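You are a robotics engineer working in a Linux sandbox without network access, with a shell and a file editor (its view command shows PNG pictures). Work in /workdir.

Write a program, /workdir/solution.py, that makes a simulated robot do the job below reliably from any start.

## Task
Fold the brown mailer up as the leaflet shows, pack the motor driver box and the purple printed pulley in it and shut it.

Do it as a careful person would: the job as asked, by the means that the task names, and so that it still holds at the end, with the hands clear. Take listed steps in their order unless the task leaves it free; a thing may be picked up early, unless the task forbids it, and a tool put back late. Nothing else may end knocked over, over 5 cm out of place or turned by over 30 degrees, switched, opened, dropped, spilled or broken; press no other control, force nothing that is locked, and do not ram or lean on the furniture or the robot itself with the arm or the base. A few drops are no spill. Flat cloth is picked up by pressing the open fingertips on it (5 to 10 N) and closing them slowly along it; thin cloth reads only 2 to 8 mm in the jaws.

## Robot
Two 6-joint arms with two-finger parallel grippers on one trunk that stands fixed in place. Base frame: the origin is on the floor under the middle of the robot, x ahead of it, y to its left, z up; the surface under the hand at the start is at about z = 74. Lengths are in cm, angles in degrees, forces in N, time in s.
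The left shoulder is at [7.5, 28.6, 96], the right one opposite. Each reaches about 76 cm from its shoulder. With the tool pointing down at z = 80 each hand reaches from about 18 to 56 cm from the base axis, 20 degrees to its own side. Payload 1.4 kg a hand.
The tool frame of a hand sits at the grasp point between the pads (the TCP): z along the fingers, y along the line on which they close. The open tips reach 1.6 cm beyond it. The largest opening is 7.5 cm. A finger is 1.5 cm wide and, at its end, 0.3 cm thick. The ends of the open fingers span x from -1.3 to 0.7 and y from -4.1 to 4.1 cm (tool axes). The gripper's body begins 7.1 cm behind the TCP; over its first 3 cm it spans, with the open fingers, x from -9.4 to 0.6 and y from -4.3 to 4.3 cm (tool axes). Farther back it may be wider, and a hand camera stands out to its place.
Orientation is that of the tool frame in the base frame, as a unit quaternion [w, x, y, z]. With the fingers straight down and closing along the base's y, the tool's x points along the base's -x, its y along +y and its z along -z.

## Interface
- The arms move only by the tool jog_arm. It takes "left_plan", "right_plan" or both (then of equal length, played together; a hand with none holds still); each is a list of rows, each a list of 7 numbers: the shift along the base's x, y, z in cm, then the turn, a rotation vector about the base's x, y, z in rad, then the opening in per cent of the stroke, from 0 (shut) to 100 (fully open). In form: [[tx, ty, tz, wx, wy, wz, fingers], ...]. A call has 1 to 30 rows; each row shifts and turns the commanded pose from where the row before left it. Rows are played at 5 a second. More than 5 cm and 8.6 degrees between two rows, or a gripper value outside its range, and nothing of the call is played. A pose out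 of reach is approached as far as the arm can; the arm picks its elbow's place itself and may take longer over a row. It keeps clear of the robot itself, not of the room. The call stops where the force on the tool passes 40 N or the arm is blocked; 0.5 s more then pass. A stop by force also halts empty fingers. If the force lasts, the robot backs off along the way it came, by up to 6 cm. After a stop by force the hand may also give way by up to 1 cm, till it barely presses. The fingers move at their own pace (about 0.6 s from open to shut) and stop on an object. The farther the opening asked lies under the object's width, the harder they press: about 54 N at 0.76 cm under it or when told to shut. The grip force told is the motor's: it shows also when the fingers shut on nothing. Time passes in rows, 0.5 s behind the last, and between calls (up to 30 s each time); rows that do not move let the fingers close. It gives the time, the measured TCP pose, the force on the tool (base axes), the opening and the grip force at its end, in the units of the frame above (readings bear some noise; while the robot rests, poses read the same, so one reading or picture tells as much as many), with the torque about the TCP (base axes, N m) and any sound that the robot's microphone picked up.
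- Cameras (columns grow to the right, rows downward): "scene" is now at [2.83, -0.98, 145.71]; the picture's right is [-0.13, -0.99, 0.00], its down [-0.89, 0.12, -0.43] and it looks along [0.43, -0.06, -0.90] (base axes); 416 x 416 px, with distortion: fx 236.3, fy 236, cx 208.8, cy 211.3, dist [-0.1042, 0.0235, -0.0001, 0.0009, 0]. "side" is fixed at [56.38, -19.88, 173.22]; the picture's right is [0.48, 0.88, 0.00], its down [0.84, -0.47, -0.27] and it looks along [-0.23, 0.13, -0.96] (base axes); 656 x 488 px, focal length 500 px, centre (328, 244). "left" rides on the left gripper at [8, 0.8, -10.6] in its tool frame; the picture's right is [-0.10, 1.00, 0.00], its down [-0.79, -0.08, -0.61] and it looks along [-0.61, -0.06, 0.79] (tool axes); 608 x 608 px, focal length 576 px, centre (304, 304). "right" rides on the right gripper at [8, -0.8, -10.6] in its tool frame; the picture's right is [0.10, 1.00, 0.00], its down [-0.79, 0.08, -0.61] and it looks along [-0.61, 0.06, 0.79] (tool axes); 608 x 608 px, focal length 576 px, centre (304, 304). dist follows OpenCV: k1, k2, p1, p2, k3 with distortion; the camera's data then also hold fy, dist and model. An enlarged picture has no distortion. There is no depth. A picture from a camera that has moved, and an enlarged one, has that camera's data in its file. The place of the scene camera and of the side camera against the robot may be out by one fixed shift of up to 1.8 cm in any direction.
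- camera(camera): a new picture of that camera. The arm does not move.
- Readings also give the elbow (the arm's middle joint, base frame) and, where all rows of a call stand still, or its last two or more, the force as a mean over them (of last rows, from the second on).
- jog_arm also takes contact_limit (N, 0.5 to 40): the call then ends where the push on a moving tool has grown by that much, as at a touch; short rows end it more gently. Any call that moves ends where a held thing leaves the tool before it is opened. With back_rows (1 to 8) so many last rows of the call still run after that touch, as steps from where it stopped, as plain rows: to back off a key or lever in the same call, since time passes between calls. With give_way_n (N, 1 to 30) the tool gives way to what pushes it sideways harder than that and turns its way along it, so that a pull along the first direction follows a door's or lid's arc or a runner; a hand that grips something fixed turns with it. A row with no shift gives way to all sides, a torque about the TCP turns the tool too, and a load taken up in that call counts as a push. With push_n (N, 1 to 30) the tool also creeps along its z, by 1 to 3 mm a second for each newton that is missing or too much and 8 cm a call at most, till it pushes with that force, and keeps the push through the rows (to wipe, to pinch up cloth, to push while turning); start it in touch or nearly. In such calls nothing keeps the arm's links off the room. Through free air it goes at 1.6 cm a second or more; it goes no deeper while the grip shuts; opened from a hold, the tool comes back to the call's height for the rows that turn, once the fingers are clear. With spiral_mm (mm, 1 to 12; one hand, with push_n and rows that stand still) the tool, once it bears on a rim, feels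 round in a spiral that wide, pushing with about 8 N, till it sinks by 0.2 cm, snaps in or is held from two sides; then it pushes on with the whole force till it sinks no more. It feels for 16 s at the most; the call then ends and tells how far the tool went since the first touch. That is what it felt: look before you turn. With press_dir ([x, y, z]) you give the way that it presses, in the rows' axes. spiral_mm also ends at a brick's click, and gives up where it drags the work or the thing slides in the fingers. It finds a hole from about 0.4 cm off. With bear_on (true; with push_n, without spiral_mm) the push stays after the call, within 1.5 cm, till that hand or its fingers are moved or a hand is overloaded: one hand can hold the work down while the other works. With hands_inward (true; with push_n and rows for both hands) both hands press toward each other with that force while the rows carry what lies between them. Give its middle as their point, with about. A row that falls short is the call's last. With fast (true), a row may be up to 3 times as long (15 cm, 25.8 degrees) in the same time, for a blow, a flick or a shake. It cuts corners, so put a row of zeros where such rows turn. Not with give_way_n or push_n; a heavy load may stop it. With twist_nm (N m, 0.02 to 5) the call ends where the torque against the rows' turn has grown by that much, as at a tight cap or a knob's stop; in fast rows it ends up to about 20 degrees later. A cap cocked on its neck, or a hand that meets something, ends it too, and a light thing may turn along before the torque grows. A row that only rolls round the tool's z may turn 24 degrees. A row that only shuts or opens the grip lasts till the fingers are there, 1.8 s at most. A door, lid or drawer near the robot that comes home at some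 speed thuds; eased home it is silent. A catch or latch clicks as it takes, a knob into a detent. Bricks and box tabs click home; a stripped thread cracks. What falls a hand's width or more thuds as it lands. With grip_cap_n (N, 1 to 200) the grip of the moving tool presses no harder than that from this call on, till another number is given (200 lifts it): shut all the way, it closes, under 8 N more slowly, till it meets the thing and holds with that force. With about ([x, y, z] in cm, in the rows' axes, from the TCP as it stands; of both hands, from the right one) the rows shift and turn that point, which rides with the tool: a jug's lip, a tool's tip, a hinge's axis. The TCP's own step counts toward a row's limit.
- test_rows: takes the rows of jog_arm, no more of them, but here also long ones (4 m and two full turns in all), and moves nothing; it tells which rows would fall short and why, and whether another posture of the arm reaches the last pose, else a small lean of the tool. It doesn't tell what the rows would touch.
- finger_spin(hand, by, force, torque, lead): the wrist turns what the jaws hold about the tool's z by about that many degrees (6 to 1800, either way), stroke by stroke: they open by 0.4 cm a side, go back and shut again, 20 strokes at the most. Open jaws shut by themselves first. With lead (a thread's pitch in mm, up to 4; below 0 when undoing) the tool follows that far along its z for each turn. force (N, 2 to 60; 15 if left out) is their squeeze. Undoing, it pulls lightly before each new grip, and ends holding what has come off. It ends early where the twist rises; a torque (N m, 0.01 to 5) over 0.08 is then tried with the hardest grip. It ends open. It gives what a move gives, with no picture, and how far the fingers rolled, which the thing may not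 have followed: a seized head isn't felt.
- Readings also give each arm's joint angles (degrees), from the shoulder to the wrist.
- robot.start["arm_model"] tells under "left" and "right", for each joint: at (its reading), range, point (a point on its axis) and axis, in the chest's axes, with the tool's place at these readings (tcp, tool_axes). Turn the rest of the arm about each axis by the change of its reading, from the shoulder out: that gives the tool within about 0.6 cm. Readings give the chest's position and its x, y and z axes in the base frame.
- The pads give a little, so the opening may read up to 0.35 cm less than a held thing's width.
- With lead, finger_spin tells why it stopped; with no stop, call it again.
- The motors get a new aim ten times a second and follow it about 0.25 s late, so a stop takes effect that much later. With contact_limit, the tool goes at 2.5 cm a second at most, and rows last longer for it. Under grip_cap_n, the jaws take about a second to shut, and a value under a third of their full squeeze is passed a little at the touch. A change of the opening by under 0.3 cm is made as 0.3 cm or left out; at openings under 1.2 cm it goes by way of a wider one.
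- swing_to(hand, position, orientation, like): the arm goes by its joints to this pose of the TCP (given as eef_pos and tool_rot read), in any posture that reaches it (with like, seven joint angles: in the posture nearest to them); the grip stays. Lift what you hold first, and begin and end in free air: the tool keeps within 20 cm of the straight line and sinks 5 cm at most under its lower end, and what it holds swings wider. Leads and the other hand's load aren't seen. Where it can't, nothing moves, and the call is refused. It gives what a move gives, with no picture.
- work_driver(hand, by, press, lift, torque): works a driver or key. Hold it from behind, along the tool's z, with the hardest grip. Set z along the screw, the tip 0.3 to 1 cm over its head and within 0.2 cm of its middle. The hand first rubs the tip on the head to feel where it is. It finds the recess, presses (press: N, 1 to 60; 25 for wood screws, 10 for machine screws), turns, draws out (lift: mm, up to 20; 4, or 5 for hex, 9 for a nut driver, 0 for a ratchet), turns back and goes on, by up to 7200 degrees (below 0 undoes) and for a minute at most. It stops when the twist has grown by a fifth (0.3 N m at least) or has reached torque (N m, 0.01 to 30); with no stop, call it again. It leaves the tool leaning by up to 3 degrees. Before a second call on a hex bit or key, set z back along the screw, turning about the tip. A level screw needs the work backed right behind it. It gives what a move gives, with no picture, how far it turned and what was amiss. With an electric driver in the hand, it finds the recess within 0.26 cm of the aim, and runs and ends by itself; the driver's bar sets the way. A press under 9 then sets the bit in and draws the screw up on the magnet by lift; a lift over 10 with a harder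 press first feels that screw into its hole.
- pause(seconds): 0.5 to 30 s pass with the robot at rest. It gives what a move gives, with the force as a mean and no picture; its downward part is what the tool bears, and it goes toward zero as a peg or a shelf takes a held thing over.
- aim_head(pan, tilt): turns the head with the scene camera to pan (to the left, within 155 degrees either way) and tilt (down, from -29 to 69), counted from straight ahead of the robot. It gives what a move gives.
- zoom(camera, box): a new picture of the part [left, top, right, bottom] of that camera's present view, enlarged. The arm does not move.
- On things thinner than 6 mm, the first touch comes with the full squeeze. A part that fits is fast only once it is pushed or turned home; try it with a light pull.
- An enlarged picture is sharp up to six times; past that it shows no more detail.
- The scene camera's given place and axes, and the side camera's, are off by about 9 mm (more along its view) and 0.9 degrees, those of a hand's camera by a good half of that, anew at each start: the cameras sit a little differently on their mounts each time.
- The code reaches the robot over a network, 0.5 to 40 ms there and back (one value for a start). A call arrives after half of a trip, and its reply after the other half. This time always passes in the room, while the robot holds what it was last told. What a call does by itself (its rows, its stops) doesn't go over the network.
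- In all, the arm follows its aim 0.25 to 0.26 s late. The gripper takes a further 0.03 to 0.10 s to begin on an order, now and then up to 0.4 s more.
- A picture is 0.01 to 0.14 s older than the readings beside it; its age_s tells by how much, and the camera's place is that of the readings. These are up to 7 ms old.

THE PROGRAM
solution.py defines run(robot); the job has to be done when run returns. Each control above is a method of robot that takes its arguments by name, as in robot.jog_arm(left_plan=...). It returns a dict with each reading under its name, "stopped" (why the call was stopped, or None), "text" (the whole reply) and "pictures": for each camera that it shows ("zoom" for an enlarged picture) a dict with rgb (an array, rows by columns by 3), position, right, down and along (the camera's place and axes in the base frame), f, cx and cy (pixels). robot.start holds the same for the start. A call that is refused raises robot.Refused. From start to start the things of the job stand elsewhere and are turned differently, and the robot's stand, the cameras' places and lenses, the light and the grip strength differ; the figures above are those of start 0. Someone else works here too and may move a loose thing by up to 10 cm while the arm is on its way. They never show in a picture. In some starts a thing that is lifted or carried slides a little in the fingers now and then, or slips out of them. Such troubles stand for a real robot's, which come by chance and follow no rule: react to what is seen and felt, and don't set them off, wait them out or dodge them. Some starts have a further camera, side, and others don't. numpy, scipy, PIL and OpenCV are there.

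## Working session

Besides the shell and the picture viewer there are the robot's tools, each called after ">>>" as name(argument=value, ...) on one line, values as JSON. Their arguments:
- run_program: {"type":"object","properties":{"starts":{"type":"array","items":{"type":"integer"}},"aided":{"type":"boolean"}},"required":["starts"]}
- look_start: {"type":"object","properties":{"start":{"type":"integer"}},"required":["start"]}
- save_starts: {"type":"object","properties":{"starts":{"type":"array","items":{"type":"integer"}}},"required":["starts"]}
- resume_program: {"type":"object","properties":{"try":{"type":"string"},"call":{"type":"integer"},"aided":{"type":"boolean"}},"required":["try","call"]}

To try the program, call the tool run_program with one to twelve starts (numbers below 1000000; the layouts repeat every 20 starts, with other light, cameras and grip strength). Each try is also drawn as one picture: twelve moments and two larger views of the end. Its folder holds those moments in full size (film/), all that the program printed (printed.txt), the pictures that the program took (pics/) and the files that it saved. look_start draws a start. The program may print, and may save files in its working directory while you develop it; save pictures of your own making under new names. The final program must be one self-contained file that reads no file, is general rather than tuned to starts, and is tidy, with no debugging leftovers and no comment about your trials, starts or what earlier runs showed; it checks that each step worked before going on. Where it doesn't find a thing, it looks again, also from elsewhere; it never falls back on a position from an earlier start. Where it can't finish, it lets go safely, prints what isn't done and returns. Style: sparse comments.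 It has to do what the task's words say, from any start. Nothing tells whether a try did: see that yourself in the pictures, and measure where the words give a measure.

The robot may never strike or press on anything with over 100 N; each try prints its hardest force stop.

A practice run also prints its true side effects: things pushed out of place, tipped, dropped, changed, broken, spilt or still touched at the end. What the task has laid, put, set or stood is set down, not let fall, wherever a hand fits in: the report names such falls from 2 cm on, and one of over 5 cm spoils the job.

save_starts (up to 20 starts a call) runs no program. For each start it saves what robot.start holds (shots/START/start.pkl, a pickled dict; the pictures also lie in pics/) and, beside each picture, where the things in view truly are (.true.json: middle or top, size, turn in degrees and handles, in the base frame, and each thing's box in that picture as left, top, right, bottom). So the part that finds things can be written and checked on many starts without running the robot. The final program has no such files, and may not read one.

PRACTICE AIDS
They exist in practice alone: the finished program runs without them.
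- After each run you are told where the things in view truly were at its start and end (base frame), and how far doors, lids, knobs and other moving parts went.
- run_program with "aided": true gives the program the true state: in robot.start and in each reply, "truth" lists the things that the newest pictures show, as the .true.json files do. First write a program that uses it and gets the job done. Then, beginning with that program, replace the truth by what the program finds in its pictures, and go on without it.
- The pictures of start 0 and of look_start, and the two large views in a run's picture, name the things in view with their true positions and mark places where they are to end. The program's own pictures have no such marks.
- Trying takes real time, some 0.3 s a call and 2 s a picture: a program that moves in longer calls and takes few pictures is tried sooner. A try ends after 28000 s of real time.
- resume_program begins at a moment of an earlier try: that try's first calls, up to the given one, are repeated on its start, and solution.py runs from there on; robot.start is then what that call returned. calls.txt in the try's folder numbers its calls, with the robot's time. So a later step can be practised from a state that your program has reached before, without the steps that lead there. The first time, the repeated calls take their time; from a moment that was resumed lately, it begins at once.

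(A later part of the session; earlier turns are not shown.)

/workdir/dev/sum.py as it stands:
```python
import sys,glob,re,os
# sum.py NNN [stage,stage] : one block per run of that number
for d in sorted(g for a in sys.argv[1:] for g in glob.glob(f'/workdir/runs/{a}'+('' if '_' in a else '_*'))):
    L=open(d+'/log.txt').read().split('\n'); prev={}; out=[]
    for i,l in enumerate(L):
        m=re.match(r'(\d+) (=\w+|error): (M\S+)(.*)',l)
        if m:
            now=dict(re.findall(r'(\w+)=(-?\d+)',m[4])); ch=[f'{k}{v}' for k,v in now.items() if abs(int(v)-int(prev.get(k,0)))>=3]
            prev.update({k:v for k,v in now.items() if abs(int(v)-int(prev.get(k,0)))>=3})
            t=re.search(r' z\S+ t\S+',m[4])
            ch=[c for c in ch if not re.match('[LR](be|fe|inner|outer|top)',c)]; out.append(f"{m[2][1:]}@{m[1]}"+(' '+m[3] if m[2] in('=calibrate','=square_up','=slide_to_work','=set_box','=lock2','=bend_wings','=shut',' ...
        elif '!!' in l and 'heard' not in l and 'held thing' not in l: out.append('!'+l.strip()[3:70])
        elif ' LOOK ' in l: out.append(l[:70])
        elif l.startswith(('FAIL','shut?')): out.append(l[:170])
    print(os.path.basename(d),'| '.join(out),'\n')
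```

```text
truly, parts that move: brown mailer left outer wall turns from 90 (shut) to 0 (open) degrees: -0 at the start, -0 to 90.4 on the way, 89.6 at the end; brown mailer left back ear turns from 90 (shut) to 0 (open) degrees: 0 at the start, -50.7 to 160 on the way, 89.5 at the end; brown mailer left wall top turns from 90 (shut) to 0 (open) degrees: 0 at the start, -0.2 to 99.5 on the way, 79.9 at the end; brown mailer left inner wall turns from 90 (shut) to 0 (open) degrees: 0 at the start, 0 to 118.5 on the way, 99.3 at the end; brown mailer left front ear turns from 90 (shut) to 0 (open) degrees: -0 at the start, -0 to 161.8 on the way, 89.5 at the end; brown mailer back wall turns from 90 (shut) to 0 (open) degrees: -0 at the start, -0 to 155.9 on the way, 90.4 at the end; brown mailer left lid wing turns from 90 (shut) to 0 (open) degrees: 0 at the start, -1.5 to 167.1 on the way, 90 at the end; brown mailer front wall turns from 90 (shut) to 0 (open) degrees: 0 at the start, 0 to 90.5 on the way, 90.4 at the end

start 211: the program ran to its end; ended at 569 s after 401 calls; force stops 0; side effects: none; picture: runs/100_start211/film.png
truly, at the start (base frame, cm): brown mailer middle [36.9, -3.9, 74.1], turned -88.0 degrees; motor driver box middle [46.5, 21.1, 74.9], turned -7.0 degrees; brown mailer inside top [37.3, -3.9, 74.3], turned -88.0 degrees; purple printed pulley middle [51.3, -31.1, 74.8], turned 153.0 degrees; teal t-shirt middle [61.9, -52.0, 77.5], its own corners (two of the hem, then the upper outer ends) [[53.8, -51.6, 74.2], [61.4, -49.7, 74.1], [63.5, -61.9, 74.1], [55.8, -44.7, 74.3]], the middle of its top edge [71.1, -57.3, 74.2], 17% lying open; brown mailer left inner wall middle [36.4, 14.9, 74.1], turned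 to 0.0 degrees (shut 90.0, open 0.0); napkin middle [59.6, 43.8, 76.2], its own corners [[49.9, 45.8, 75.0], [54.1, 35.5, 74.1], [56.6, 36.9, 74.1], [70.3, 53.3, 74.1]], 23% lying open; brown mailer right inner wall middle [37.5, -22.7, 74.1], turned to 0.0 degrees (shut 90.0, open 0.0); brown mailer left wall top middle [36.5, 11.7, 74.1], turned to 0.0 degrees (shut 90.0, open 0.0); brown mailer right wall top middle [37.4, -19.5, 74.1], turned to 0.0 degrees (shut 90.0, open 0.0); brown mailer left outer wall middle [36.6, 8.4, 74.1], turned to -0.0 degrees (shut 90.0, open 0.0); brown mailer left front ear middle [28.4, 7.2, 74.1], turned to -0.0 degrees (shut 90.0, open 0.0); brown mailer right outer wall middle [37.3, -16.2, 74.1], turned to -0.0 degrees (shut 90.0, open 0.0); brown mailer right front ear middle [29.1, -15.5, 74.1], turned to -0.0 degrees (shut 90.0, open 0.0)
truly, at the end (base frame, cm): brown mailer middle [34.1, -0.5, 74.1], turned -88.0 degrees; motor driver box middle [34.9, 3.4, 75.2], turned 2.0 degrees; brown mailer inside top [34.5, -0.5, 74.3], turned -88.0 degrees; purple printed pulley middle [35.0, -3.7, 75.1], turned 150.0 degrees; brown mailer right wall top middle [34.4, -9.5, 80.1], turned to 80.5 degrees (shut 90.0, open 0.0); brown mailer left wall top middle [33.7, 8.5, 80.1], turned to 81.3 degrees (shut 90.0, open 0.0); brown mailer right front ear middle [31.4, -9.6, 77.0], turned to 89.5 degrees (shut 90.0, open 0.0); brown mailer right outer wall middle [34.4, -9.8, 77.1], turned to 89.6 degrees (shut 90.0, open 0.0); brown mailer left outer wall middle [33.7, 8.9, 77.1], turned to 89.6 degrees (shut 90.0, open 0.0); brown mailer left front ear middle [30.7, 8.4, 77.0], turned to 89.5 degrees (shut 90.0, open 0.0);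 brown mailer right inner wall middle [34.4, -9.1, 77.3], turned to 98.7 degrees (shut 90.0, open 0.0); brown mailer right lid wing middle [34.5, -8.7, 77.7], turned to 89.0 degrees (shut 90.0, open 0.0); brown mailer left inner wall middle [33.7, 8.2, 77.3], turned to 97.9 degrees (shut 90.0, open 0.0); brown mailer left lid wing middle [33.9, 7.7, 77.7], turned to 91.0 degrees (shut 90.0, open 0.0); brown mailer right back ear middle [37.4, -9.4, 76.9], turned to 89.5 degrees (shut 90.0, open 0.0); brown mailer left back ear middle [36.7, 8.7, 76.9], turned to 89.5 degrees (shut 90.0, open 0.0)
truly, parts that move: brown mailer left inner wall turns from 90 (shut) to 0 (open) degrees: 0 at the start, 0 to 109.9 on the way, 97.9 at the end; brown mailer right inner wall turns from 90 (shut) to 0 (open) degrees: 0 at the start, 0 to 111.2 on the way, 98.7 at the end; brown mailer left wall top turns from 90 (shut) to 0 (open) degrees: 0 at the start, -0.2 to 99.4 on the way, 81.3 at the end; brown mailer right wall top turns from 90 (shut) to 0 (open) degrees: 0 at the start, 0 to 99.3 on the way, 80.5 at the end; brown mailer left outer wall turns from 90 (shut) to 0 (open) degrees: -0 at the start, -0 to 90.4 on the way, 89.6 at the end; brown mailer left front ear turns from 90 (shut) to 0 (open) degrees: -0 at the start, -0 to 162.2 on the way, 89.5 at the end; brown mailer right outer wall turns from 90 (shut) to 0 (open) degrees: -0 at the start, -0.4 to 90.4 on the way, 89.6 at the end; brown mailer right front ear turns from 90 (shut) to 0 (open) degrees: -0 at the start, -0 to 159.4 on the way, 89.5 at the end

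start 212: the program ran to its end; ended at 575 s after 408 calls; force stops 0; side effects: none; picture: runs/100_start212/film.png
truly, at the start (base frame, cm): brown mailer middle [40.8, 1.7, 74.1], turned -110.0 degrees; motor driver box middle [51.8, 31.0, 74.9], turned 36.0 degrees; brown mailer inside top [41.1, 1.5, 74.3], turned -110.0 degrees; purple printed pulley middle [54.3, -26.8, 74.8], turned -155.0 degrees; brown mailer right front ear middle [29.2, -6.3, 74.1], turned to -0.0 degrees (shut 90.0, open 0.0); brown mailer right outer wall middle [36.6, -9.9, 74.1], turned to -0.0 degrees (shut 90.0, open 0.0); brown mailer right wall top middle [35.5, -13.0, 74.1], turned to 0.0 degrees (shut 90.0, open 0.0); brown mailer right inner wall middle [34.4, -16.1, 74.1], turned to 0.0 degrees (shut 90.0, open 0.0); brown mailer right back ear middle [44.6, -11.8, 74.1], turned to 0.0 degrees (shut 90.0, open 0.0); brown mailer front wall middle [32.9, 4.5, 74.1], turned to 0.0 degrees (shut 90.0, open 0.0); brown mailer back wall middle [48.6, -1.2, 74.1], turned to -0.0 degrees (shut 90.0, open 0.0); brown mailer right lid wing middle [52.9, -13.7, 74.1], turned to 0.0 degrees (shut 90.0, open 0.0); brown mailer left front ear middle [36.9, 15.1, 74.1], turned to -0.0 degrees (shut 90.0, open 0.0); brown mailer lid middle [56.3, -3.9, 74.1], turned to -0.0 degrees (shut 90.0, open 0.0); brown mailer left outer wall middle [44.9, 13.2, 74.1], turned to -0.0 degrees (shut 90.0, open 0.0); brown mailer left back ear middle [52.3, 9.6, 74.1], turned to 0.0 degrees (shut 90.0, open 0.0)
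truly, at the end (base frame, cm): brown mailer middle [34.2, -0.7, 74.1], turned -94.0 degrees; motor driver box middle [35.5, 3.0, 75.2], turned -4.0 degrees; brown mailer inside top [34.6, -0.7, 74.3], turned -94.0 degrees; purple printed pulley middle [34.5, -4.7, 75.1], turned -156.0 degrees; brown mailer left wall top middle [34.8, 8.3, 80.1], turned to 78.8 degrees (shut 90.0, open 0.0); brown mailer left front ear middle [31.8, 8.5, 77.0], turned to 89.5 degrees (shut 90.0, open 0.0); brown mailer right wall top middle [33.5, -9.7, 80.1], turned to 81.5 degrees (shut 90.0, open 0.0); brown mailer left outer wall middle [34.8, 8.6, 77.1], turned to 89.6 degrees (shut 90.0, open 0.0); brown mailer left inner wall middle [34.8, 7.9, 77.3], turned to 100.4 degrees (shut 90.0, open 0.0); brown mailer right front ear middle [30.5, -9.5, 77.0], turned to 89.5 degrees (shut 90.0, open 0.0); brown mailer right outer wall middle [33.5, -10.0, 77.1], turned to 89.6 degrees (shut 90.0, open 0.0); brown mailer left lid wing middle [34.8, 7.5, 77.7], turned to 89.0 degrees (shut 90.0, open 0.0); brown mailer right inner wall middle [33.6, -9.3, 77.3], turned to 97.7 degrees (shut 90.0, open 0.0); brown mailer left back ear middle [37.8, 8.1, 76.9], turned to 89.5 degrees (shut 90.0, open 0.0); brown mailer right lid wing middle [33.7, -8.9, 77.7], turned to 89.0 degrees (shut 90.0, open 0.0); napkin middle [64.6, 48.8, 76.2], its own corners [[54.9, 50.8, 75.0], [59.1, 40.5, 74.1], [61.6, 42.0, 74.1], [75.3, 58.4, 74.1]], 23% lying open
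truly, parts that move: brown mailer right front ear turns from 90 (shut) to 0 (open) degrees: -0 at the start, -0 to 165.6 on the way, 89.5 at the end; brown mailer right outer wall turns from 90 (shut) to 0 (open) degrees: -0 at the start, -0 to 90.4 on the way, 89.6 at the end; brown mailer right wall top turns from 90 (shut) to 0 (open) degrees: 0 at the start, -0.2 to 99.2 on the way, 81.5 at the end; brown mailer right inner wall turns from 90 (shut) to 0 (open) degrees: 0 at the start, 0 to 109.7 on the way, 97.7 at the end; brown mailer right back ear turns from 90 (shut) to 0 (open) degrees: 0 at the start, -45.5 to 151.1 on the way, 89.5 at the end; brown mailer front wall turns from 90 (shut) to 0 (open) degrees: 0 at the start, 0 to 89.5 on the way, 89.1 at the end; brown mailer back wall turns from 90 (shut) to 0 (open) degrees: -0 at the start, -0 to 154.3 on the way, 91.3 at the end; brown mailer right lid wing turns from 90 (shut) to 0 (open) degrees: 0 at the start, -0.9 to 167.2 on the way, 89 at the end

start 213: the program ran to its end; ended at 587 s after 408 calls; force stops 0; side effects: none; picture: runs/100_start213/film.png
truly, at the start (base frame, cm): brown mailer middle [36.7, -3.3, 74.1], turned -75.0 degrees; motor driver box middle [48.5, 26.4, 74.9], turned -156.0 degrees; brown mailer inside top [37.1, -3.2, 74.3], turned -75.0 degrees; purple printed pulley middle [49.4, -30.6, 74.8], turned 177.0 degrees; brown mailer left front ear middle [25.9, 5.6, 74.1], turned to -0.0 degrees (shut 90.0, open 0.0); brown mailer left wall top middle [32.8, 11.8, 74.1], turned to 0.0 degrees (shut 90.0, open 0.0); brown mailer left outer wall middle [33.7, 8.6, 74.1], turned to -0.0 degrees (shut 90.0, open 0.0); brown mailer left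 inner wall middle [32.0, 14.9, 74.1], turned to 0.0 degrees (shut 90.0, open 0.0); brown mailer front wall middle [28.7, -5.4, 74.1], turned to 0.0 degrees (shut 90.0, open 0.0); brown mailer left back ear middle [41.8, 9.7, 74.1], turned to 0.0 degrees (shut 90.0, open 0.0); brown mailer back wall middle [44.8, -1.2, 74.1], turned to -0.0 degrees (shut 90.0, open 0.0); brown mailer left lid wing middle [50.2, 10.9, 74.1], turned to 0.0 degrees (shut 90.0, open 0.0); brown mailer right front ear middle [31.7, -16.4, 74.1], turned to -0.0 degrees (shut 90.0, open 0.0); brown mailer lid middle [52.8, 0.8, 74.1], turned to -0.0 degrees (shut 90.0, open 0.0); brown mailer right outer wall middle [39.8, -15.2, 74.1], turned to -0.0 degrees (shut 90.0, open 0.0); brown mailer right inner wall middle [41.5, -21.5, 74.1], turned to 0.0 degrees (shut 90.0, open 0.0)
truly, at the end (base frame, cm): brown mailer middle [35.4, 0.2, 74.1], turned -91.0 degrees; motor driver box middle [36.6, 3.6, 75.2], turned 179.0 degrees; brown mailer inside top [35.8, 0.2, 74.3], turned -91.0 degrees; purple printed pulley middle [36.0, -3.5, 75.1], turned 177.0 degrees; brown mailer left wall top middle [35.5, 9.2, 80.1], turned to 80.6 degrees (shut 90.0, open 0.0); brown mailer left front ear middle [32.4, 9.2, 77.0], turned to 89.5 degrees (shut 90.0, open 0.0); brown mailer right wall top middle [35.3, -8.8, 80.1], turned to 80.2 degrees (shut 90.0, open 0.0); brown mailer left outer wall middle [35.5, 9.5, 77.1], turned to 89.6 degrees (shut 90.0, open 0.0); brown mailer left inner wall middle [35.5, 8.8, 77.3], turned to 98.6 degrees (shut 90.0, open 0.0); brown mailer right front ear middle [32.2, -8.8, 77.0], turned to 89.5 degrees (shut 90.0, open 0.0); brown mailer left lid wing middle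 [35.6, 8.4, 77.7], turned to 89.0 degrees (shut 90.0, open 0.0); brown mailer right outer wall middle [35.3, -9.2, 77.1], turned to 89.6 degrees (shut 90.0, open 0.0); brown mailer left back ear middle [38.5, 9.2, 76.9], turned to 89.5 degrees (shut 90.0, open 0.0); brown mailer right inner wall middle [35.3, -8.5, 77.3], turned to 99.0 degrees (shut 90.0, open 0.0); brown mailer right lid wing middle [35.4, -8.0, 77.7], turned to 89.0 degrees (shut 90.0, open 0.0); brown mailer right back ear middle [38.2, -8.9, 76.9], turned to 89.5 degrees (shut 90.0, open 0.0)
truly, parts that move: brown mailer left front ear turns from 90 (shut) to 0 (open) degrees: -0 at the start, -0 to 162.9 on the way, 89.5 at the end; brown mailer left wall top turns from 90 (shut) to 0 (open) degrees: 0 at the start, -0.1 to 99.5 on the way, 80.6 at the end; brown mailer left outer wall turns from 90 (shut) to 0 (open) degrees: -0 at the start, -0 to 90.4 on the way, 89.6 at the end; brown mailer left inner wall turns from 90 (shut) to 0 (open) degrees: 0 at the start, 0 to 107.7 on the way, 98.6 at the end; brown mailer front wall turns from 90 (shut) to 0 (open) degrees: 0 at the start, 0 to 89.7 on the way, 89.3 at the end; brown mailer left back ear turns from 90 (shut) to 0 (open) degrees: 0 at the start, -46.8 to 153.8 on the way, 89.5 at the end; brown mailer back wall turns from 90 (shut) to 0 (open) degrees: -0 at the start, -0 to 154.7 on the way, 91.1 at the end; brown mailer left lid wing turns from 90 (shut) to 0 (open) degrees: 0 at the start, -0.7 to 165.6 on the way, 89 at the end

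start 214: the program ran to its end; ended at 580 s after 411 calls; force stops 0; side effects: none; picture: runs/100_start214/film.png
truly, at the start (base frame, cm): brown mailer middle [39.6, 1.4, 74.1], turned -73.0 degrees; motor driver box middle [48.8, 35.6, 74.9], turned -36.0 degrees; brown mailer inside top [39.9, 1.5, 74.3], turned -73.0 degrees; purple printed pulley middle [54.1, -23.8, 74.8], turned -164.0 degrees; brown mailer left front ear middle [28.4, 9.9, 74.1], turned to -0.0 degrees (shut 90.0, open 0.0); brown mailer right front ear middle [35.0, -11.9, 74.1], turned to -0.0 degrees (shut 90.0, open 0.0); brown mailer left outer wall middle [36.0, 13.2, 74.1], turned to -0.0 degrees (shut 90.0, open 0.0); brown mailer left wall top middle [35.1, 16.3, 74.1], turned to 0.0 degrees (shut 90.0, open 0.0); brown mailer left inner wall middle [34.1, 19.4, 74.1], turned to 0.0 degrees (shut 90.0, open 0.0); brown mailer front wall middle [31.6, -1.0, 74.1], turned to 0.0 degrees (shut 90.0, open 0.0); brown mailer right outer wall middle [43.1, -10.4, 74.1], turned to -0.0 degrees (shut 90.0, open 0.0); brown mailer right wall top middle [44.1, -13.5, 74.1], turned to 0.0 degrees (shut 90.0, open 0.0); brown mailer left back ear middle [44.1, 14.6, 74.1], turned to 0.0 degrees (shut 90.0, open 0.0); brown mailer right inner wall middle [45.0, -16.6, 74.1], turned to 0.0 degrees (shut 90.0, open 0.0); brown mailer right back ear middle [50.7, -7.1, 74.1], turned to 0.0 degrees (shut 90.0, open 0.0); brown mailer back wall middle [47.6, 3.8, 74.1], turned to -0.0 degrees (shut 90.0, open 0.0)
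truly, at the end (base frame, cm): brown mailer middle [34.1, 1.0, 74.1], turned -89.0 degrees; motor driver box middle [35.1, 4.5, 75.2], turned 4.0 degrees; brown mailer inside top [34.5, 1.0, 74.3], turned -89.0 degrees; purple printed pulley middle [34.8, -2.6, 75.1], turned -165.0 degrees; brown mailer left wall top middle [33.9, 10.0, 80.1], turned to 80.2 degrees (shut 90.0, open 0.0); brown mailer right wall top middle [34.2, -8.0, 80.1], turned to 80.7 degrees (shut 90.0, open 0.0); brown mailer left front ear middle [30.9, 10.0, 77.0], turned to 89.5 degrees (shut 90.0, open 0.0); brown mailer left outer wall middle [33.9, 10.3, 77.1], turned to 89.6 degrees (shut 90.0, open 0.0); brown mailer left inner wall middle [33.9, 9.6, 77.3], turned to 99.0 degrees (shut 90.0, open 0.0); brown mailer left lid wing middle [34.0, 9.2, 77.7], turned to 89.0 degrees (shut 90.0, open 0.0); brown mailer right outer wall middle [34.2, -8.4, 77.1], turned to 89.6 degrees (shut 90.0, open 0.0); brown mailer left back ear middle [36.9, 10.0, 76.9], turned to 89.5 degrees (shut 90.0, open 0.0); brown mailer right inner wall middle [34.2, -7.7, 77.3], turned to 98.5 degrees (shut 90.0, open 0.0); brown mailer right lid wing middle [34.2, -7.3, 77.7], turned to 89.0 degrees (shut 90.0, open 0.0); brown mailer right back ear middle [37.1, -8.0, 76.9], turned to 89.5 degrees (shut 90.0, open 0.0); teal t-shirt middle [66.9, -42.0, 77.5], its own corners (two of the hem, then the upper outer ends) [[58.8, -41.5, 74.2], [66.4, -39.7, 74.1], [68.5, -51.8, 74.1], [60.8, -34.7, 74.3]], the middle of its top edge [76.1, -47.3, 74.2], 17% lying open
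truly, parts that move: brown mailer left front ear turns from 90 (shut) to 0 (open) degrees: -0 at the start, -0 to 161.2 on the way, 89.5 at the end; brown mailer right front ear turns from 90 (shut) to 0 (open) degrees: -0 at the start, -0 to 163.3 on the way, 89.5 at the end; brown mailer left outer wall turns from 90 (shut) to 0 (open) degrees: -0 at the start, -0.5 to 90.4 on the way, 89.6 at the end; brown mailer left wall top turns from 90 (shut) to 0 (open) degrees: 0 at the start, 0 to 99.4 on the way, 80.2 at the end; brown mailer left inner wall turns from 90 (shut) to 0 (open) degrees: 0 at the start, 0 to 107.7 on the way, 99 at the end; brown mailer front wall turns from 90 (shut) to 0 (open) degrees: 0 at the start, 0 to 90 on the way, 89.2 at the end; brown mailer right outer wall turns from 90 (shut) to 0 (open) degrees: -0 at the start, -0 to 90.4 on the way, 89.6 at the end; brown mailer right wall top turns from 90 (shut) to 0 (open) degrees: 0 at the start, -0.1 to 99.5 on the way, 80.7 at the end

start 215: the program ran to its end; ended at 761 s after 538 calls; force stops 0; side effects: none; picture: runs/100_start215/film.png
truly, at the start (base frame, cm): brown mailer middle [39.2, -10.5, 74.1], turned -90.0 degrees; motor driver box middle [55.6, 24.6, 74.9], turned -13.0 degrees; brown mailer inside top [39.6, -10.5, 74.3], turned -90.0 degrees; purple printed pulley middle [57.1, -39.5, 74.8], turned 163.0 degrees; brown mailer left inner wall middle [39.2, 8.4, 74.1], turned to 0.0 degrees (shut 90.0, open 0.0); brown mailer left wall top middle [39.2, 5.1, 74.1], turned to 0.0 degrees (shut 90.0, open 0.0); brown mailer left front ear middle [31.0, 0.9, 74.1], turned to -0.0 degrees (shut 90.0, open 0.0); brown mailer left outer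 wall middle [39.2, 1.8, 74.1], turned to -0.0 degrees (shut 90.0, open 0.0); brown mailer left back ear middle [47.4, 0.9, 74.1], turned to 0.0 degrees (shut 90.0, open 0.0); brown mailer front wall middle [30.9, -10.5, 74.1], turned to 0.0 degrees (shut 90.0, open 0.0); brown mailer back wall middle [47.5, -10.4, 74.1], turned to -0.0 degrees (shut 90.0, open 0.0); brown mailer left lid wing middle [55.8, -0.1, 74.1], turned to 0.0 degrees (shut 90.0, open 0.0); brown mailer right inner wall middle [39.2, -29.3, 74.1], turned to 0.0 degrees (shut 90.0, open 0.0); brown mailer lid middle [55.7, -10.4, 74.1], turned to -0.0 degrees (shut 90.0, open 0.0); brown mailer right wall top middle [39.2, -26.0, 74.1], turned to 0.0 degrees (shut 90.0, open 0.0); brown mailer right front ear middle [31.0, -21.8, 74.1], turned to -0.0 degrees (shut 90.0, open 0.0)
truly, at the end (base frame, cm): brown mailer middle [28.6, -16.1, 74.1], turned -114.0 degrees; motor driver box middle [31.8, -11.9, 75.2], turned -24.0 degrees; brown mailer inside top [29.0, -16.2, 74.3], turned -114.0 degrees; purple printed pulley middle [28.0, -21.6, 75.1], turned 161.0 degrees; brown mailer left wall top middle [32.2, -7.8, 80.1], turned to 81.3 degrees (shut 90.0, open 0.0); brown mailer left lid wing middle [31.7, -8.4, 81.3], turned to 88.1 degrees (shut 90.0, open 0.0); brown mailer right wall top middle [25.0, -24.3, 80.1], turned to 81.0 degrees (shut 90.0, open 0.0); brown mailer right lid wing middle [25.1, -23.5, 81.3], turned to 88.1 degrees (shut 90.0, open 0.0); brown mailer left outer wall middle [32.4, -7.5, 77.1], turned to 89.6 degrees (shut 90.0, open 0.0); brown mailer right back ear middle [27.8, -25.5, 76.9], turned to 89.5 degrees (shut 90.0, open 0.0); brown mailer left back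 ear middle [35.0, -9.0, 76.9], turned to 89.5 degrees (shut 90.0, open 0.0); brown mailer left inner wall middle [32.1, -8.1, 77.3], turned to 98.0 degrees (shut 90.0, open 0.0); brown mailer right outer wall middle [24.9, -24.6, 77.1], turned to 89.6 degrees (shut 90.0, open 0.0); brown mailer left front ear middle [29.5, -6.6, 76.9], turned to 89.5 degrees (shut 90.0, open 0.0); brown mailer right inner wall middle [25.2, -24.0, 77.3], turned to 98.2 degrees (shut 90.0, open 0.0); brown mailer right front ear middle [22.3, -23.1, 76.9], turned to 89.5 degrees (shut 90.0, open 0.0)
truly, parts that move: brown mailer left inner wall turns from 90 (shut) to 0 (open) degrees: 0 at the start, 0 to 110.5 on the way, 98 at the end; brown mailer left wall top turns from 90 (shut) to 0 (open) degrees: 0 at the start, -0.2 to 99.5 on the way, 81.3 at the end; brown mailer left front ear turns from 90 (shut) to 0 (open) degrees: -0 at the start, -0 to 164.4 on the way, 89.5 at the end; brown mailer left outer wall turns from 90 (shut) to 0 (open) degrees: -0 at the start, -0 to 90.4 on the way, 89.6 at the end; brown mailer left back ear turns from 90 (shut) to 0 (open) degrees: 0 at the start, -48.8 to 154.4 on the way, 89.5 at the end; brown mailer front wall turns from 90 (shut) to 0 (open) degrees: 0 at the start, 0 to 91.3 on the way, 90.9 at the end; brown mailer back wall turns from 90 (shut) to 0 (open) degrees: -0 at the start, -0 to 155.2 on the way, 91.2 at the end; brown mailer left lid wing turns from 90 (shut) to 0 (open) degrees: 0 at the start, 0 to 165.4 on the way, 88.1 at the end

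start 216: the program ran to its end; ended at 650 s after 445 calls; force stops 0; side effects: none; picture: runs/100_start216/film.png
truly, at the start (base frame, cm): brown mailer middle [34.7, 5.8, 74.1], turned -69.0 degrees; motor driver box middle [45.6, 35.2, 74.9], turned 73.0 degrees; brown mailer inside top [35.0, 5.9, 74.3], turned -69.0 degrees; purple printed pulley middle [45.8, -22.9, 74.8], turned -166.0 degrees; teal t-shirt middle [56.9, -42.0, 77.5], its own corners (two of the hem, then the upper outer ends) [[48.8, -41.6, 74.2], [56.4, -39.7, 74.1], [58.5, -51.9, 74.1], [50.8, -34.7, 74.3]], the middle of its top edge [66.1, -47.3, 74.2], 17% lying open; brown mailer left inner wall middle [28.0, 23.4, 74.1], turned to 0.0 degrees (shut 90.0, open 0.0); napkin middle [54.6, 53.8, 76.2], its own corners [[44.9, 55.8, 75.0], [49.1, 45.5, 74.1], [51.6, 46.9, 74.1], [65.3, 63.3, 74.1]], 23% lying open; brown mailer left wall top middle [29.1, 20.3, 74.1], turned to 0.0 degrees (shut 90.0, open 0.0); brown mailer right inner wall middle [41.3, -11.8, 74.1], turned to 0.0 degrees (shut 90.0, open 0.0); brown mailer right front ear middle [31.0, -7.8, 74.1], turned to -0.0 degrees (shut 90.0, open 0.0); brown mailer left outer wall middle [30.3, 17.3, 74.1], turned to -0.0 degrees (shut 90.0, open 0.0); brown mailer right wall top middle [40.2, -8.8, 74.1], turned to 0.0 degrees (shut 90.0, open 0.0); brown mailer left back ear middle [38.3, 19.3, 74.1], turned to 0.0 degrees (shut 90.0, open 0.0); brown mailer right outer wall middle [39.0, -5.7, 74.1], turned to -0.0 degrees (shut 90.0, open 0.0); brown mailer left front ear middle [22.9, 13.5, 74.1], turned to -0.0 degrees (shut 90.0, open 0.0); brown mailer left lid wing middle [46.5, 21.3, 74.1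], turned to 0.0 degrees (shut 90.0, open 0.0)
truly, at the end (base frame, cm): brown mailer middle [31.7, 1.3, 74.1], turned -91.0 degrees; motor driver box middle [32.6, 5.0, 75.2], turned 0.0 degrees; brown mailer inside top [32.1, 1.2, 74.3], turned -91.0 degrees; purple printed pulley middle [32.1, -2.5, 75.1], turned 180.0 degrees; teal t-shirt middle [56.9, -42.0, 77.5], its own corners (two of the hem, then the upper outer ends) [[48.8, -41.6, 74.2], [56.4, -39.7, 74.1], [58.5, -51.9, 74.1], [50.8, -34.7, 74.3]], the middle of its top edge [66.1, -47.3, 74.2], 17% lying open; brown mailer left wall top middle [31.9, 10.3, 80.1], turned to 80.0 degrees (shut 90.0, open 0.0); brown mailer left front ear middle [28.8, 10.3, 77.0], turned to 89.5 degrees (shut 90.0, open 0.0); brown mailer left outer wall middle [31.9, 10.6, 77.1], turned to 89.6 degrees (shut 90.0, open 0.0); brown mailer right wall top middle [31.5, -7.8, 80.1], turned to 81.0 degrees (shut 90.0, open 0.0); brown mailer left inner wall middle [31.9, 9.9, 77.3], turned to 99.2 degrees (shut 90.0, open 0.0); brown mailer left lid wing middle [31.8, 9.5, 78.0], turned to 88.9 degrees (shut 90.0, open 0.0); brown mailer right outer wall middle [31.5, -8.1, 77.1], turned to 89.6 degrees (shut 90.0, open 0.0); brown mailer left back ear middle [34.8, 10.2, 76.9], turned to 89.5 degrees (shut 90.0, open 0.0); brown mailer right front ear middle [28.5, -7.7, 77.0], turned to 89.5 degrees (shut 90.0, open 0.0); brown mailer right inner wall middle [31.6, -7.4, 77.3], turned to 98.3 degrees (shut 90.0, open 0.0); brown mailer right lid wing middle [31.5, -7.0, 78.0], turned to 88.9 degrees (shut 90.0, open 0.0)
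truly, parts that move: brown mailer left inner wall turns from 90 (shut) to 0 (open) degrees: 0 at the start, 0 to 111.9 on the way, 99.2 at the end; brown mailer left wall top turns from 90 (shut) to 0 (open) degrees: 0 at the start, 0 to 99.5 on the way, 80 at the end; brown mailer right inner wall turns from 90 (shut) to 0 (open) degrees: 0 at the start, 0 to 111.9 on the way, 98.3 at the end; brown mailer right front ear turns from 90 (shut) to 0 (open) degrees: -0 at the start, -0 to 163.4 on the way, 89.5 at the end; brown mailer left outer wall turns from 90 (shut) to 0 (open) degrees: -0 at the start, -0.5 to 90.4 on the way, 89.6 at the end; brown mailer right wall top turns from 90 (shut) to 0 (open) degrees: 0 at the start, -0.2 to 99.5 on the way, 81 at the end; brown mailer left back ear turns from 90 (shut) to 0 (open) degrees: 0 at the start, -51 to 155.4 on the way, 89.5 at the end; brown mailer right outer wall turns from 90 (shut) to 0 (open) degrees: -0 at the start, -0 to 90.5 on the way, 89.6 at the end

start 217: the program ran to its end; ended at 729 s after 529 calls; force stops 0; side effects: none; picture: runs/100_start217/film.png
truly, at the start (base frame, cm): brown mailer middle [30.2, -12.8, 74.1], turned -88.0 degrees; motor driver box middle [39.1, 21.2, 74.9], turned -29.0 degrees; brown mailer inside top [30.6, -12.8, 74.3], turned -88.0 degrees; purple printed pulley middle [46.4, -39.6, 74.8], turned 173.0 degrees; brown mailer left wall top middle [29.7, 2.8, 74.1], turned to 0.0 degrees (shut 90.0, open 0.0); brown mailer left inner wall middle [29.6, 6.0, 74.1], turned to 0.0 degrees (shut 90.0, open 0.0); brown mailer left outer wall middle [29.8, -0.5, 74.1], turned to -0.0 degrees (shut 90.0, open 0.0); brown mailer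 left front ear middle [21.6, -1.7, 74.1], turned to -0.0 degrees (shut 90.0, open 0.0); brown mailer left back ear middle [38.0, -1.1, 74.1], turned to 0.0 degrees (shut 90.0, open 0.0); brown mailer front wall middle [21.9, -13.1, 74.1], turned to 0.0 degrees (shut 90.0, open 0.0); brown mailer left lid wing middle [46.4, -1.9, 74.1], turned to 0.0 degrees (shut 90.0, open 0.0); brown mailer back wall middle [38.6, -12.5, 74.1], turned to -0.0 degrees (shut 90.0, open 0.0); brown mailer lid middle [46.7, -12.2, 74.1], turned to -0.0 degrees (shut 90.0, open 0.0); brown mailer right inner wall middle [30.8, -31.6, 74.1], turned to 0.0 degrees (shut 90.0, open 0.0); brown mailer right wall top middle [30.7, -28.4, 74.1], turned to 0.0 degrees (shut 90.0, open 0.0); brown mailer right front ear middle [22.4, -24.4, 74.1], turned to -0.0 degrees (shut 90.0, open 0.0)
truly, at the end (base frame, cm): brown mailer middle [31.7, -15.6, 74.1], turned -90.0 degrees; motor driver box middle [32.6, -11.6, 75.2], turned -2.0 degrees; brown mailer inside top [32.1, -15.6, 74.3], turned -90.0 degrees; purple printed pulley middle [31.3, -21.4, 75.1], turned -174.0 degrees; brown mailer left wall top middle [31.8, -6.6, 80.1], turned to 80.3 degrees (shut 90.0, open 0.0); brown mailer left lid wing middle [31.5, -7.3, 81.3], turned to 88.1 degrees (shut 90.0, open 0.0); brown mailer right wall top middle [31.7, -24.6, 80.1], turned to 81.2 degrees (shut 90.0, open 0.0); brown mailer left outer wall middle [31.8, -6.3, 77.1], turned to 89.6 degrees (shut 90.0, open 0.0); brown mailer right lid wing middle [31.4, -23.9, 81.3], turned to 88.1 degrees (shut 90.0, open 0.0); brown mailer left inner wall middle [31.8, -7.0, 77.3], turned to 98.9 degrees (shut 90.0, open 0.0); brown mailer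 left front ear middle [28.8, -6.6, 76.9], turned to 89.5 degrees (shut 90.0, open 0.0); brown mailer left back ear middle [34.8, -6.6, 76.9], turned to 89.5 degrees (shut 90.0, open 0.0); brown mailer right outer wall middle [31.7, -25.0, 77.1], turned to 89.6 degrees (shut 90.0, open 0.0); brown mailer right back ear middle [34.6, -24.7, 76.9], turned to 89.5 degrees (shut 90.0, open 0.0); brown mailer right inner wall middle [31.7, -24.3, 77.3], turned to 98.0 degrees (shut 90.0, open 0.0); brown mailer right front ear middle [28.7, -24.6, 76.9], turned to 89.5 degrees (shut 90.0, open 0.0)
truly, parts that move: brown mailer left wall top turns from 90 (shut) to 0 (open) degrees: 0 at the start, -0.2 to 99.6 on the way, 80.3 at the end; brown mailer left inner wall turns from 90 (shut) to 0 (open) degrees: 0 at the start, 0 to 106.8 on the way, 98.9 at the end; brown mailer left outer wall turns from 90 (shut) to 0 (open) degrees: -0 at the start, -0 to 90.5 on the way, 89.6 at the end; brown mailer left front ear turns from 90 (shut) to 0 (open) degrees: -0 at the start, -0 to 164.8 on the way, 89.5 at the end; brown mailer left back ear turns from 90 (shut) to 0 (open) degrees: 0 at the start, -44 to 158.7 on the way, 89.5 at the end; brown mailer front wall turns from 90 (shut) to 0 (open) degrees: 0 at the start, 0 to 91.3 on the way, 90.7 at the end; brown mailer left lid wing turns from 90 (shut) to 0 (open) degrees: 0 at the start, -1.3 to 166.3 on the way, 88.1 at the end; brown mailer back wall turns from 90 (shut) to 0 (open) degrees: -0 at the start, -0 to 153.8 on the way, 91.2 at the end

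start 218: the program ran to its end; ended at 629 s after 434 calls; force stops 0; side effects: none; picture: runs/100_start218/film.png
truly, at the start (base frame, cm): brown mailer middle [32.0, -2.1, 74.1], turned -119.0 degrees; motor driver box middle [41.3, 27.0, 74.9], turned -141.0 degrees; brown mailer inside top [32.3, -2.3, 74.3], turned -119.0 degrees; purple printed pulley middle [44.2, -35.9, 74.8], turned -170.0 degrees; brown mailer right back ear middle [33.6, -16.0, 74.1], turned to 0.0 degrees (shut 90.0, open 0.0); brown mailer right lid wing middle [41.4, -19.3, 74.1], turned to 0.0 degrees (shut 90.0, open 0.0); brown mailer right outer wall middle [25.9, -12.8, 74.1], turned to -0.0 degrees (shut 90.0, open 0.0); brown mailer right wall top middle [24.3, -15.7, 74.1], turned to 0.0 degrees (shut 90.0, open 0.0); brown mailer back wall middle [39.3, -6.2, 74.1], turned to -0.0 degrees (shut 90.0, open 0.0); brown mailer right inner wall middle [22.8, -18.5, 74.1], turned to 0.0 degrees (shut 90.0, open 0.0); brown mailer lid middle [46.4, -10.2, 74.1], turned to -0.0 degrees (shut 90.0, open 0.0); brown mailer left front ear middle [30.4, 11.8, 74.1], turned to -0.0 degrees (shut 90.0, open 0.0); brown mailer front wall middle [24.7, 2.0, 74.1], turned to 0.0 degrees (shut 90.0, open 0.0); brown mailer tuck flap middle [53.2, -14.0, 74.1], turned to -0.0 degrees (shut 90.0, open 0.0); brown mailer right front ear middle [19.2, -8.0, 74.1], turned to -0.0 degrees (shut 90.0, open 0.0); brown mailer left outer wall middle [38.0, 8.6, 74.1], turned to -0.0 degrees (shut 90.0, open 0.0)
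truly, at the end (base frame, cm): brown mailer middle [34.2, -0.8, 74.1], turned -89.0 degrees; motor driver box middle [35.1, 3.3, 75.2], turned -179.0 degrees; brown mailer inside top [34.6, -0.8, 74.3], turned -89.0 degrees; purple printed pulley middle [34.8, -4.0, 75.1], turned -154.0 degrees; napkin middle [54.6, 43.8, 76.2], its own corners [[44.9, 45.8, 75.0], [49.1, 35.5, 74.1], [51.6, 36.9, 74.1], [65.3, 53.3, 74.1]], 23% lying open; brown mailer right wall top middle [34.3, -9.8, 80.1], turned to 81.6 degrees (shut 90.0, open 0.0); brown mailer right front ear middle [31.2, -9.8, 77.0], turned to 89.5 degrees (shut 90.0, open 0.0); brown mailer right outer wall middle [34.3, -10.1, 77.1], turned to 89.6 degrees (shut 90.0, open 0.0); brown mailer left wall top middle [34.1, 8.3, 80.1], turned to 79.7 degrees (shut 90.0, open 0.0); brown mailer right inner wall middle [34.3, -9.4, 77.3], turned to 97.6 degrees (shut 90.0, open 0.0); brown mailer right lid wing middle [34.4, -9.0, 77.7], turned to 89.1 degrees (shut 90.0, open 0.0); brown mailer left front ear middle [31.1, 8.2, 77.0], turned to 89.5 degrees (shut 90.0, open 0.0); brown mailer left outer wall middle [34.1, 8.6, 77.1], turned to 89.6 degrees (shut 90.0, open 0.0); brown mailer right back ear middle [37.3, -9.7, 76.9], turned to 89.5 degrees (shut 90.0, open 0.0); teal t-shirt middle [56.9, -52.0, 77.5], its own corners (two of the hem, then the upper outer ends) [[48.8, -51.6, 74.2], [56.4, -49.7, 74.1], [58.5, -61.9, 74.1], [50.8, -44.7, 74.3]], the middle of its top edge [66.1, -57.3, 74.2], 17% lying open; brown mailer left inner wall middle [34.1, 7.9, 77.3], turned to 99.5 degrees (shut 90.0, open 0.0)
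truly, parts that move: brown mailer right back ear turns from 90 (shut) to 0 (open) degrees: 0 at the start, -33.5 to 156.9 on the way, 89.5 at the end; brown mailer right lid wing turns from 90 (shut) to 0 (open) degrees: 0 at the start, -17.7 to 166.8 on the way, 89.1 at the end; brown mailer right outer wall turns from 90 (shut) to 0 (open) degrees: -0 at the start, -0.5 to 90.4 on the way, 89.6 at the end; brown mailer right wall top turns from 90 (shut) to 0 (open) degrees: 0 at the start, 0 to 90.3 on the way, 81.6 at the end; brown mailer back wall turns from 90 (shut) to 0 (open) degrees: -0 at the start, -0 to 150.6 on the way, 91.1 at the end; brown mailer right inner wall turns from 90 (shut) to 0 (open) degrees: 0 at the start, 0 to 111.8 on the way, 97.6 at the end; brown mailer lid turns from 90 (shut) to 0 (open) degrees: -0 at the start, -2 to 91.4 on the way, 91.4 at the end; brown mailer left front ear turns from 90 (shut) to 0 (open) degrees: -0 at the start, -0 to 162.9 on the way, 89.5 at the end

start 219: the program ran to its end; ended at 568 s after 398 calls; force stops 0; side effects: none; picture: runs/100_start219/film.png
truly, at the start (base frame, cm): brown mailer middle [33.7, -4.8, 74.1], turned -75.0 degrees; motor driver box middle [44.7, 31.3, 74.9], turned 139.0 degrees; brown mailer inside top [34.1, -4.7, 74.3], turned -75.0 degrees; purple printed pulley middle [50.4, -27.6, 74.8], turned 144.0 degrees; brown mailer left wall top middle [29.7, 10.3, 74.1], turned to 0.0 degrees (shut 90.0, open 0.0); brown mailer left inner wall middle [28.9, 13.4, 74.1], turned to 0.0 degrees (shut 90.0, open 0.0); brown mailer left outer wall middle [30.6, 7.1, 74.1], turned to -0.0 degrees (shut 90.0, open 0.0); brown mailer left back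 ear middle [38.8, 8.3, 74.1], turned to 0.0 degrees (shut 90.0, open 0.0); brown mailer left front ear middle [22.9, 4.2, 74.1], turned to -0.0 degrees (shut 90.0, open 0.0); brown mailer left lid wing middle [47.1, 9.5, 74.1], turned to 0.0 degrees (shut 90.0, open 0.0); brown mailer back wall middle [41.8, -2.6, 74.1], turned to -0.0 degrees (shut 90.0, open 0.0); brown mailer front wall middle [25.6, -6.9, 74.1], turned to 0.0 degrees (shut 90.0, open 0.0); brown mailer lid middle [49.7, -0.6, 74.1], turned to -0.0 degrees (shut 90.0, open 0.0); brown mailer tuck flap middle [57.3, 1.4, 74.1], turned to -0.0 degrees (shut 90.0, open 0.0); brown mailer right back ear middle [44.5, -13.7, 74.1], turned to 0.0 degrees (shut 90.0, open 0.0); brown mailer right outer wall middle [36.8, -16.7, 74.1], turned to -0.0 degrees (shut 90.0, open 0.0)
truly, at the end (base frame, cm): brown mailer middle [34.1, 1.6, 74.1], turned -89.0 degrees; motor driver box middle [35.3, 5.6, 75.2], turned -179.0 degrees; brown mailer inside top [34.5, 1.6, 74.3], turned -89.0 degrees; purple printed pulley middle [34.9, -2.4, 75.1], turned 147.0 degrees; brown mailer left wall top middle [34.0, 10.6, 80.1], turned to 81.1 degrees (shut 90.0, open 0.0); brown mailer left front ear middle [30.9, 10.5, 77.0], turned to 89.5 degrees (shut 90.0, open 0.0); brown mailer right wall top middle [34.3, -7.4, 80.1], turned to 81.7 degrees (shut 90.0, open 0.0); brown mailer left outer wall middle [34.0, 10.9, 77.1], turned to 89.6 degrees (shut 90.0, open 0.0); brown mailer left inner wall middle [34.0, 10.2, 77.3], turned to 98.1 degrees (shut 90.0, open 0.0); brown mailer left lid wing middle [34.1, 9.8, 77.7], turned to 89.0 degrees (shut 90.0, open 0.0); brown mailer right front ear middle [31.2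, -7.5, 77.0], turned to 89.5 degrees (shut 90.0, open 0.0); brown mailer right outer wall middle [34.3, -7.8, 77.1], turned to 89.6 degrees (shut 90.0, open 0.0); brown mailer left back ear middle [36.9, 10.7, 76.9], turned to 89.5 degrees (shut 90.0, open 0.0); brown mailer right inner wall middle [34.3, -7.0, 77.3], turned to 97.6 degrees (shut 90.0, open 0.0); brown mailer right lid wing middle [34.4, -6.6, 77.7], turned to 89.0 degrees (shut 90.0, open 0.0); brown mailer right back ear middle [37.3, -7.4, 76.9], turned to 89.5 degrees (shut 90.0, open 0.0)
truly, parts that move: brown mailer left wall top turns from 90 (shut) to 0 (open) degrees: 0 at the start, 0 to 99.6 on the way, 81.1 at the end; brown mailer left inner wall turns from 90 (shut) to 0 (open) degrees: 0 at the start, 0 to 110.4 on the way, 98.1 at the end; brown mailer left outer wall turns from 90 (shut) to 0 (open) degrees: -0 at the start, -0.5 to 90.4 on the way, 89.6 at the end; brown mailer left back ear turns from 90 (shut) to 0 (open) degrees: 0 at the start, -51.3 to 154.1 on the way, 89.5 at the end; brown mailer left front ear turns from 90 (shut) to 0 (open) degrees: -0 at the start, -0 to 164.3 on the way, 89.5 at the end; brown mailer left lid wing turns from 90 (shut) to 0 (open) degrees: 0 at the start, -19.3 to 165.5 on the way, 89 at the end; brown mailer back wall turns from 90 (shut) to 0 (open) degrees: -0 at the start, -0 to 156.1 on the way, 91.3 at the end; brown mailer front wall turns from 90 (shut) to 0 (open) degrees: 0 at the start, 0 to 89.6 on the way, 89.1 at the end
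```

```bash
cd /workdir/dev; python3 sum.py 100 | grep -v '^$' | sed -E 's/^(100_start[0-9]+).*(pack2@[0-9]+)/\1 \2/' | cut -c1-520
```

```text
100_start200 pack2@310| bend_wings@358 M34.7,-0.4,-1 front90 Lwing88 Rwing90| shut? 90,86:231+152 65,77:232+133 47,71:232+119 32,59:231+113 20,57:196+109| shut@404 M34.4,-0.4,-1 back91 lid91 tuck88 
100_start208 pack2@324| bend_wings@372 M33.5,1.3,2 Lwing88 Rwing90| shut? 88,85:228+158 79,92:223+166 54,68:227+130 29,44:224+146 20,43:229+143| shut@417 M33.1,1.3,3 lid92 tuck88 
100_start210 pack2@320| bend_wings@368 M34.1,-0.6,-3 Lwing90 Rwing87| shut? 89,87:239+162 69,91:239+167 49,70:239+181 34,55:237+167 18,39:239+176| !414 ["left OOR: row 6 (row 6: the arm would meet the robot's body; | !415 ["left OOR: row 1 (row 1: the arm would meet the robot's body; | 420 LOOK shove_box d0.2 y-1 q0.84 wide tuck70/30| shut? 90,87:245+159 68,84:245+162 51,64:244+182 35,56:245+162 18,52:208+147| !454 ['right OOR: row 7 (row 7: joint 6 at its end (1 is at the shou| shut? 91,88:251+168 68,83:250+177 50
100_start211 pack2@307| bend_wings@355 M34.6,-0.2,0 back90 Lwing91 Rwing87| shut? 90,86:229+152 64,75:229+129 47,70:228+119 28,54:227+109 21,56:196+111| shut@401 M34.1,-0.5,2 lid92 tuck88 
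100_start212 pack2@315| bend_wings@363 M34.4,-0.9,-3 Lwing87 Rwing88| shut? 88,87:230+165 69,87:229+151 51,64:229+148 29,53:229+136 18,52:204+130| shut@408 M34.2,-0.7,-4 back91 lid91 tuck88 
100_start213 pack2@315| bend_wings@363 M35.9,-0.1,-1 Lwing88 Rwing87| shut? 89,86:232+159 62,76:231+138 47,69:230+131 32,51:229+123 19,55:202+115| shut@408 M35.4,0.2,-1 lid91 tuck88 
100_start214 pack2@317| bend_wings@365 M34.5,0.9,2 back90 Lwing87 Rwing88| shut? 88,86:231+144 70,85:230+133 52,64:228+136 31,52:229+126 19,54:201+121| shut@411 M34.1,1.0,1 lid91 tuck88 
100_start215 pack2@328| bend_wings@376 M35.4,0.5,0 Lwing88 Rwing88| shut? 92,88:239+167 69,86:243+162 47,75:240+185 30,56:238+164 22,51:242+156| shut? 90,88:228+163 68,89:227+175 54,70:229+186 28,48:221+168 17,41:212+174| shut? 90,88:232+161 57,75:231+185 54,70:234+188 35,56:233+155 20,40:217+156| 480 LOOK shove_box d0.6 y-0 q0.82 tuck70/38| 484 LOOK shove_box d0.9 y-0 q0.65 back100/90 tuck70/41| shut? 90,86:250+170 70,78:250+187 55,72:249+196 31,47:247+177 18,40:192+150| shut? 90,87:208+173 69,91:208+192 55,72:208
100_start216 pack2@351| bend_wings@399 M33.5,0.9,2 Lwing88 Rwing87| shut? 86,87:224+143 70,89:225+138 53,70:223+122 32,54:222+120 21,41:223+125| shut@445 M31.7,1.3,-1 back91 lid88 tuck92 
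100_start217 pack2@317| bend_wings@365 M35.7,0.0,-1 front90 Lwing88 Rwing87| shut? 90,88:241+162 68,82:244+158 49,83:242+166 32,56:238+155 24,51:242+136| shut? 90,86:241+159 68,83:241+165 51,66:241+179 35,56:238+159 18,54:202+140| shut? 90,88:245+170 69,81:245+178 51,65:245+193 36,56:243+175 22,48:214+154| 473 LOOK shove_box d0.6 y-1 q0.65 lid48/54 tuck65/30| shut? 91,86:246+174 67,80:246+184 50,64:248+195 37,57:244+172 19,55:196+152| shut? 91,87:247+176 67,83:247+185 50,64:249+199 35,56:243+175 19,54:206+157| FAIL
100_start218 pack2@341| bend_wings@389 M34.5,-0.6,-1 back91 Lwing90 Rwing89| shut? 89,86:229+154 69,84:229+142 53,65:228+121 31,54:227+114 18,55:200+112| shut@434 M34.2,-0.8,1 lid91 tuck88 
100_start219 pack2@305| bend_wings@353 M34.4,1.2,2 Lwing89 Rwing87| shut? 86,86:230+143 78,92:225+156 54,67:230+124 31,54:225+137 21,38:230+139| shut@398 M34.1,1.6,1 back91 lid91 tuck88 
```

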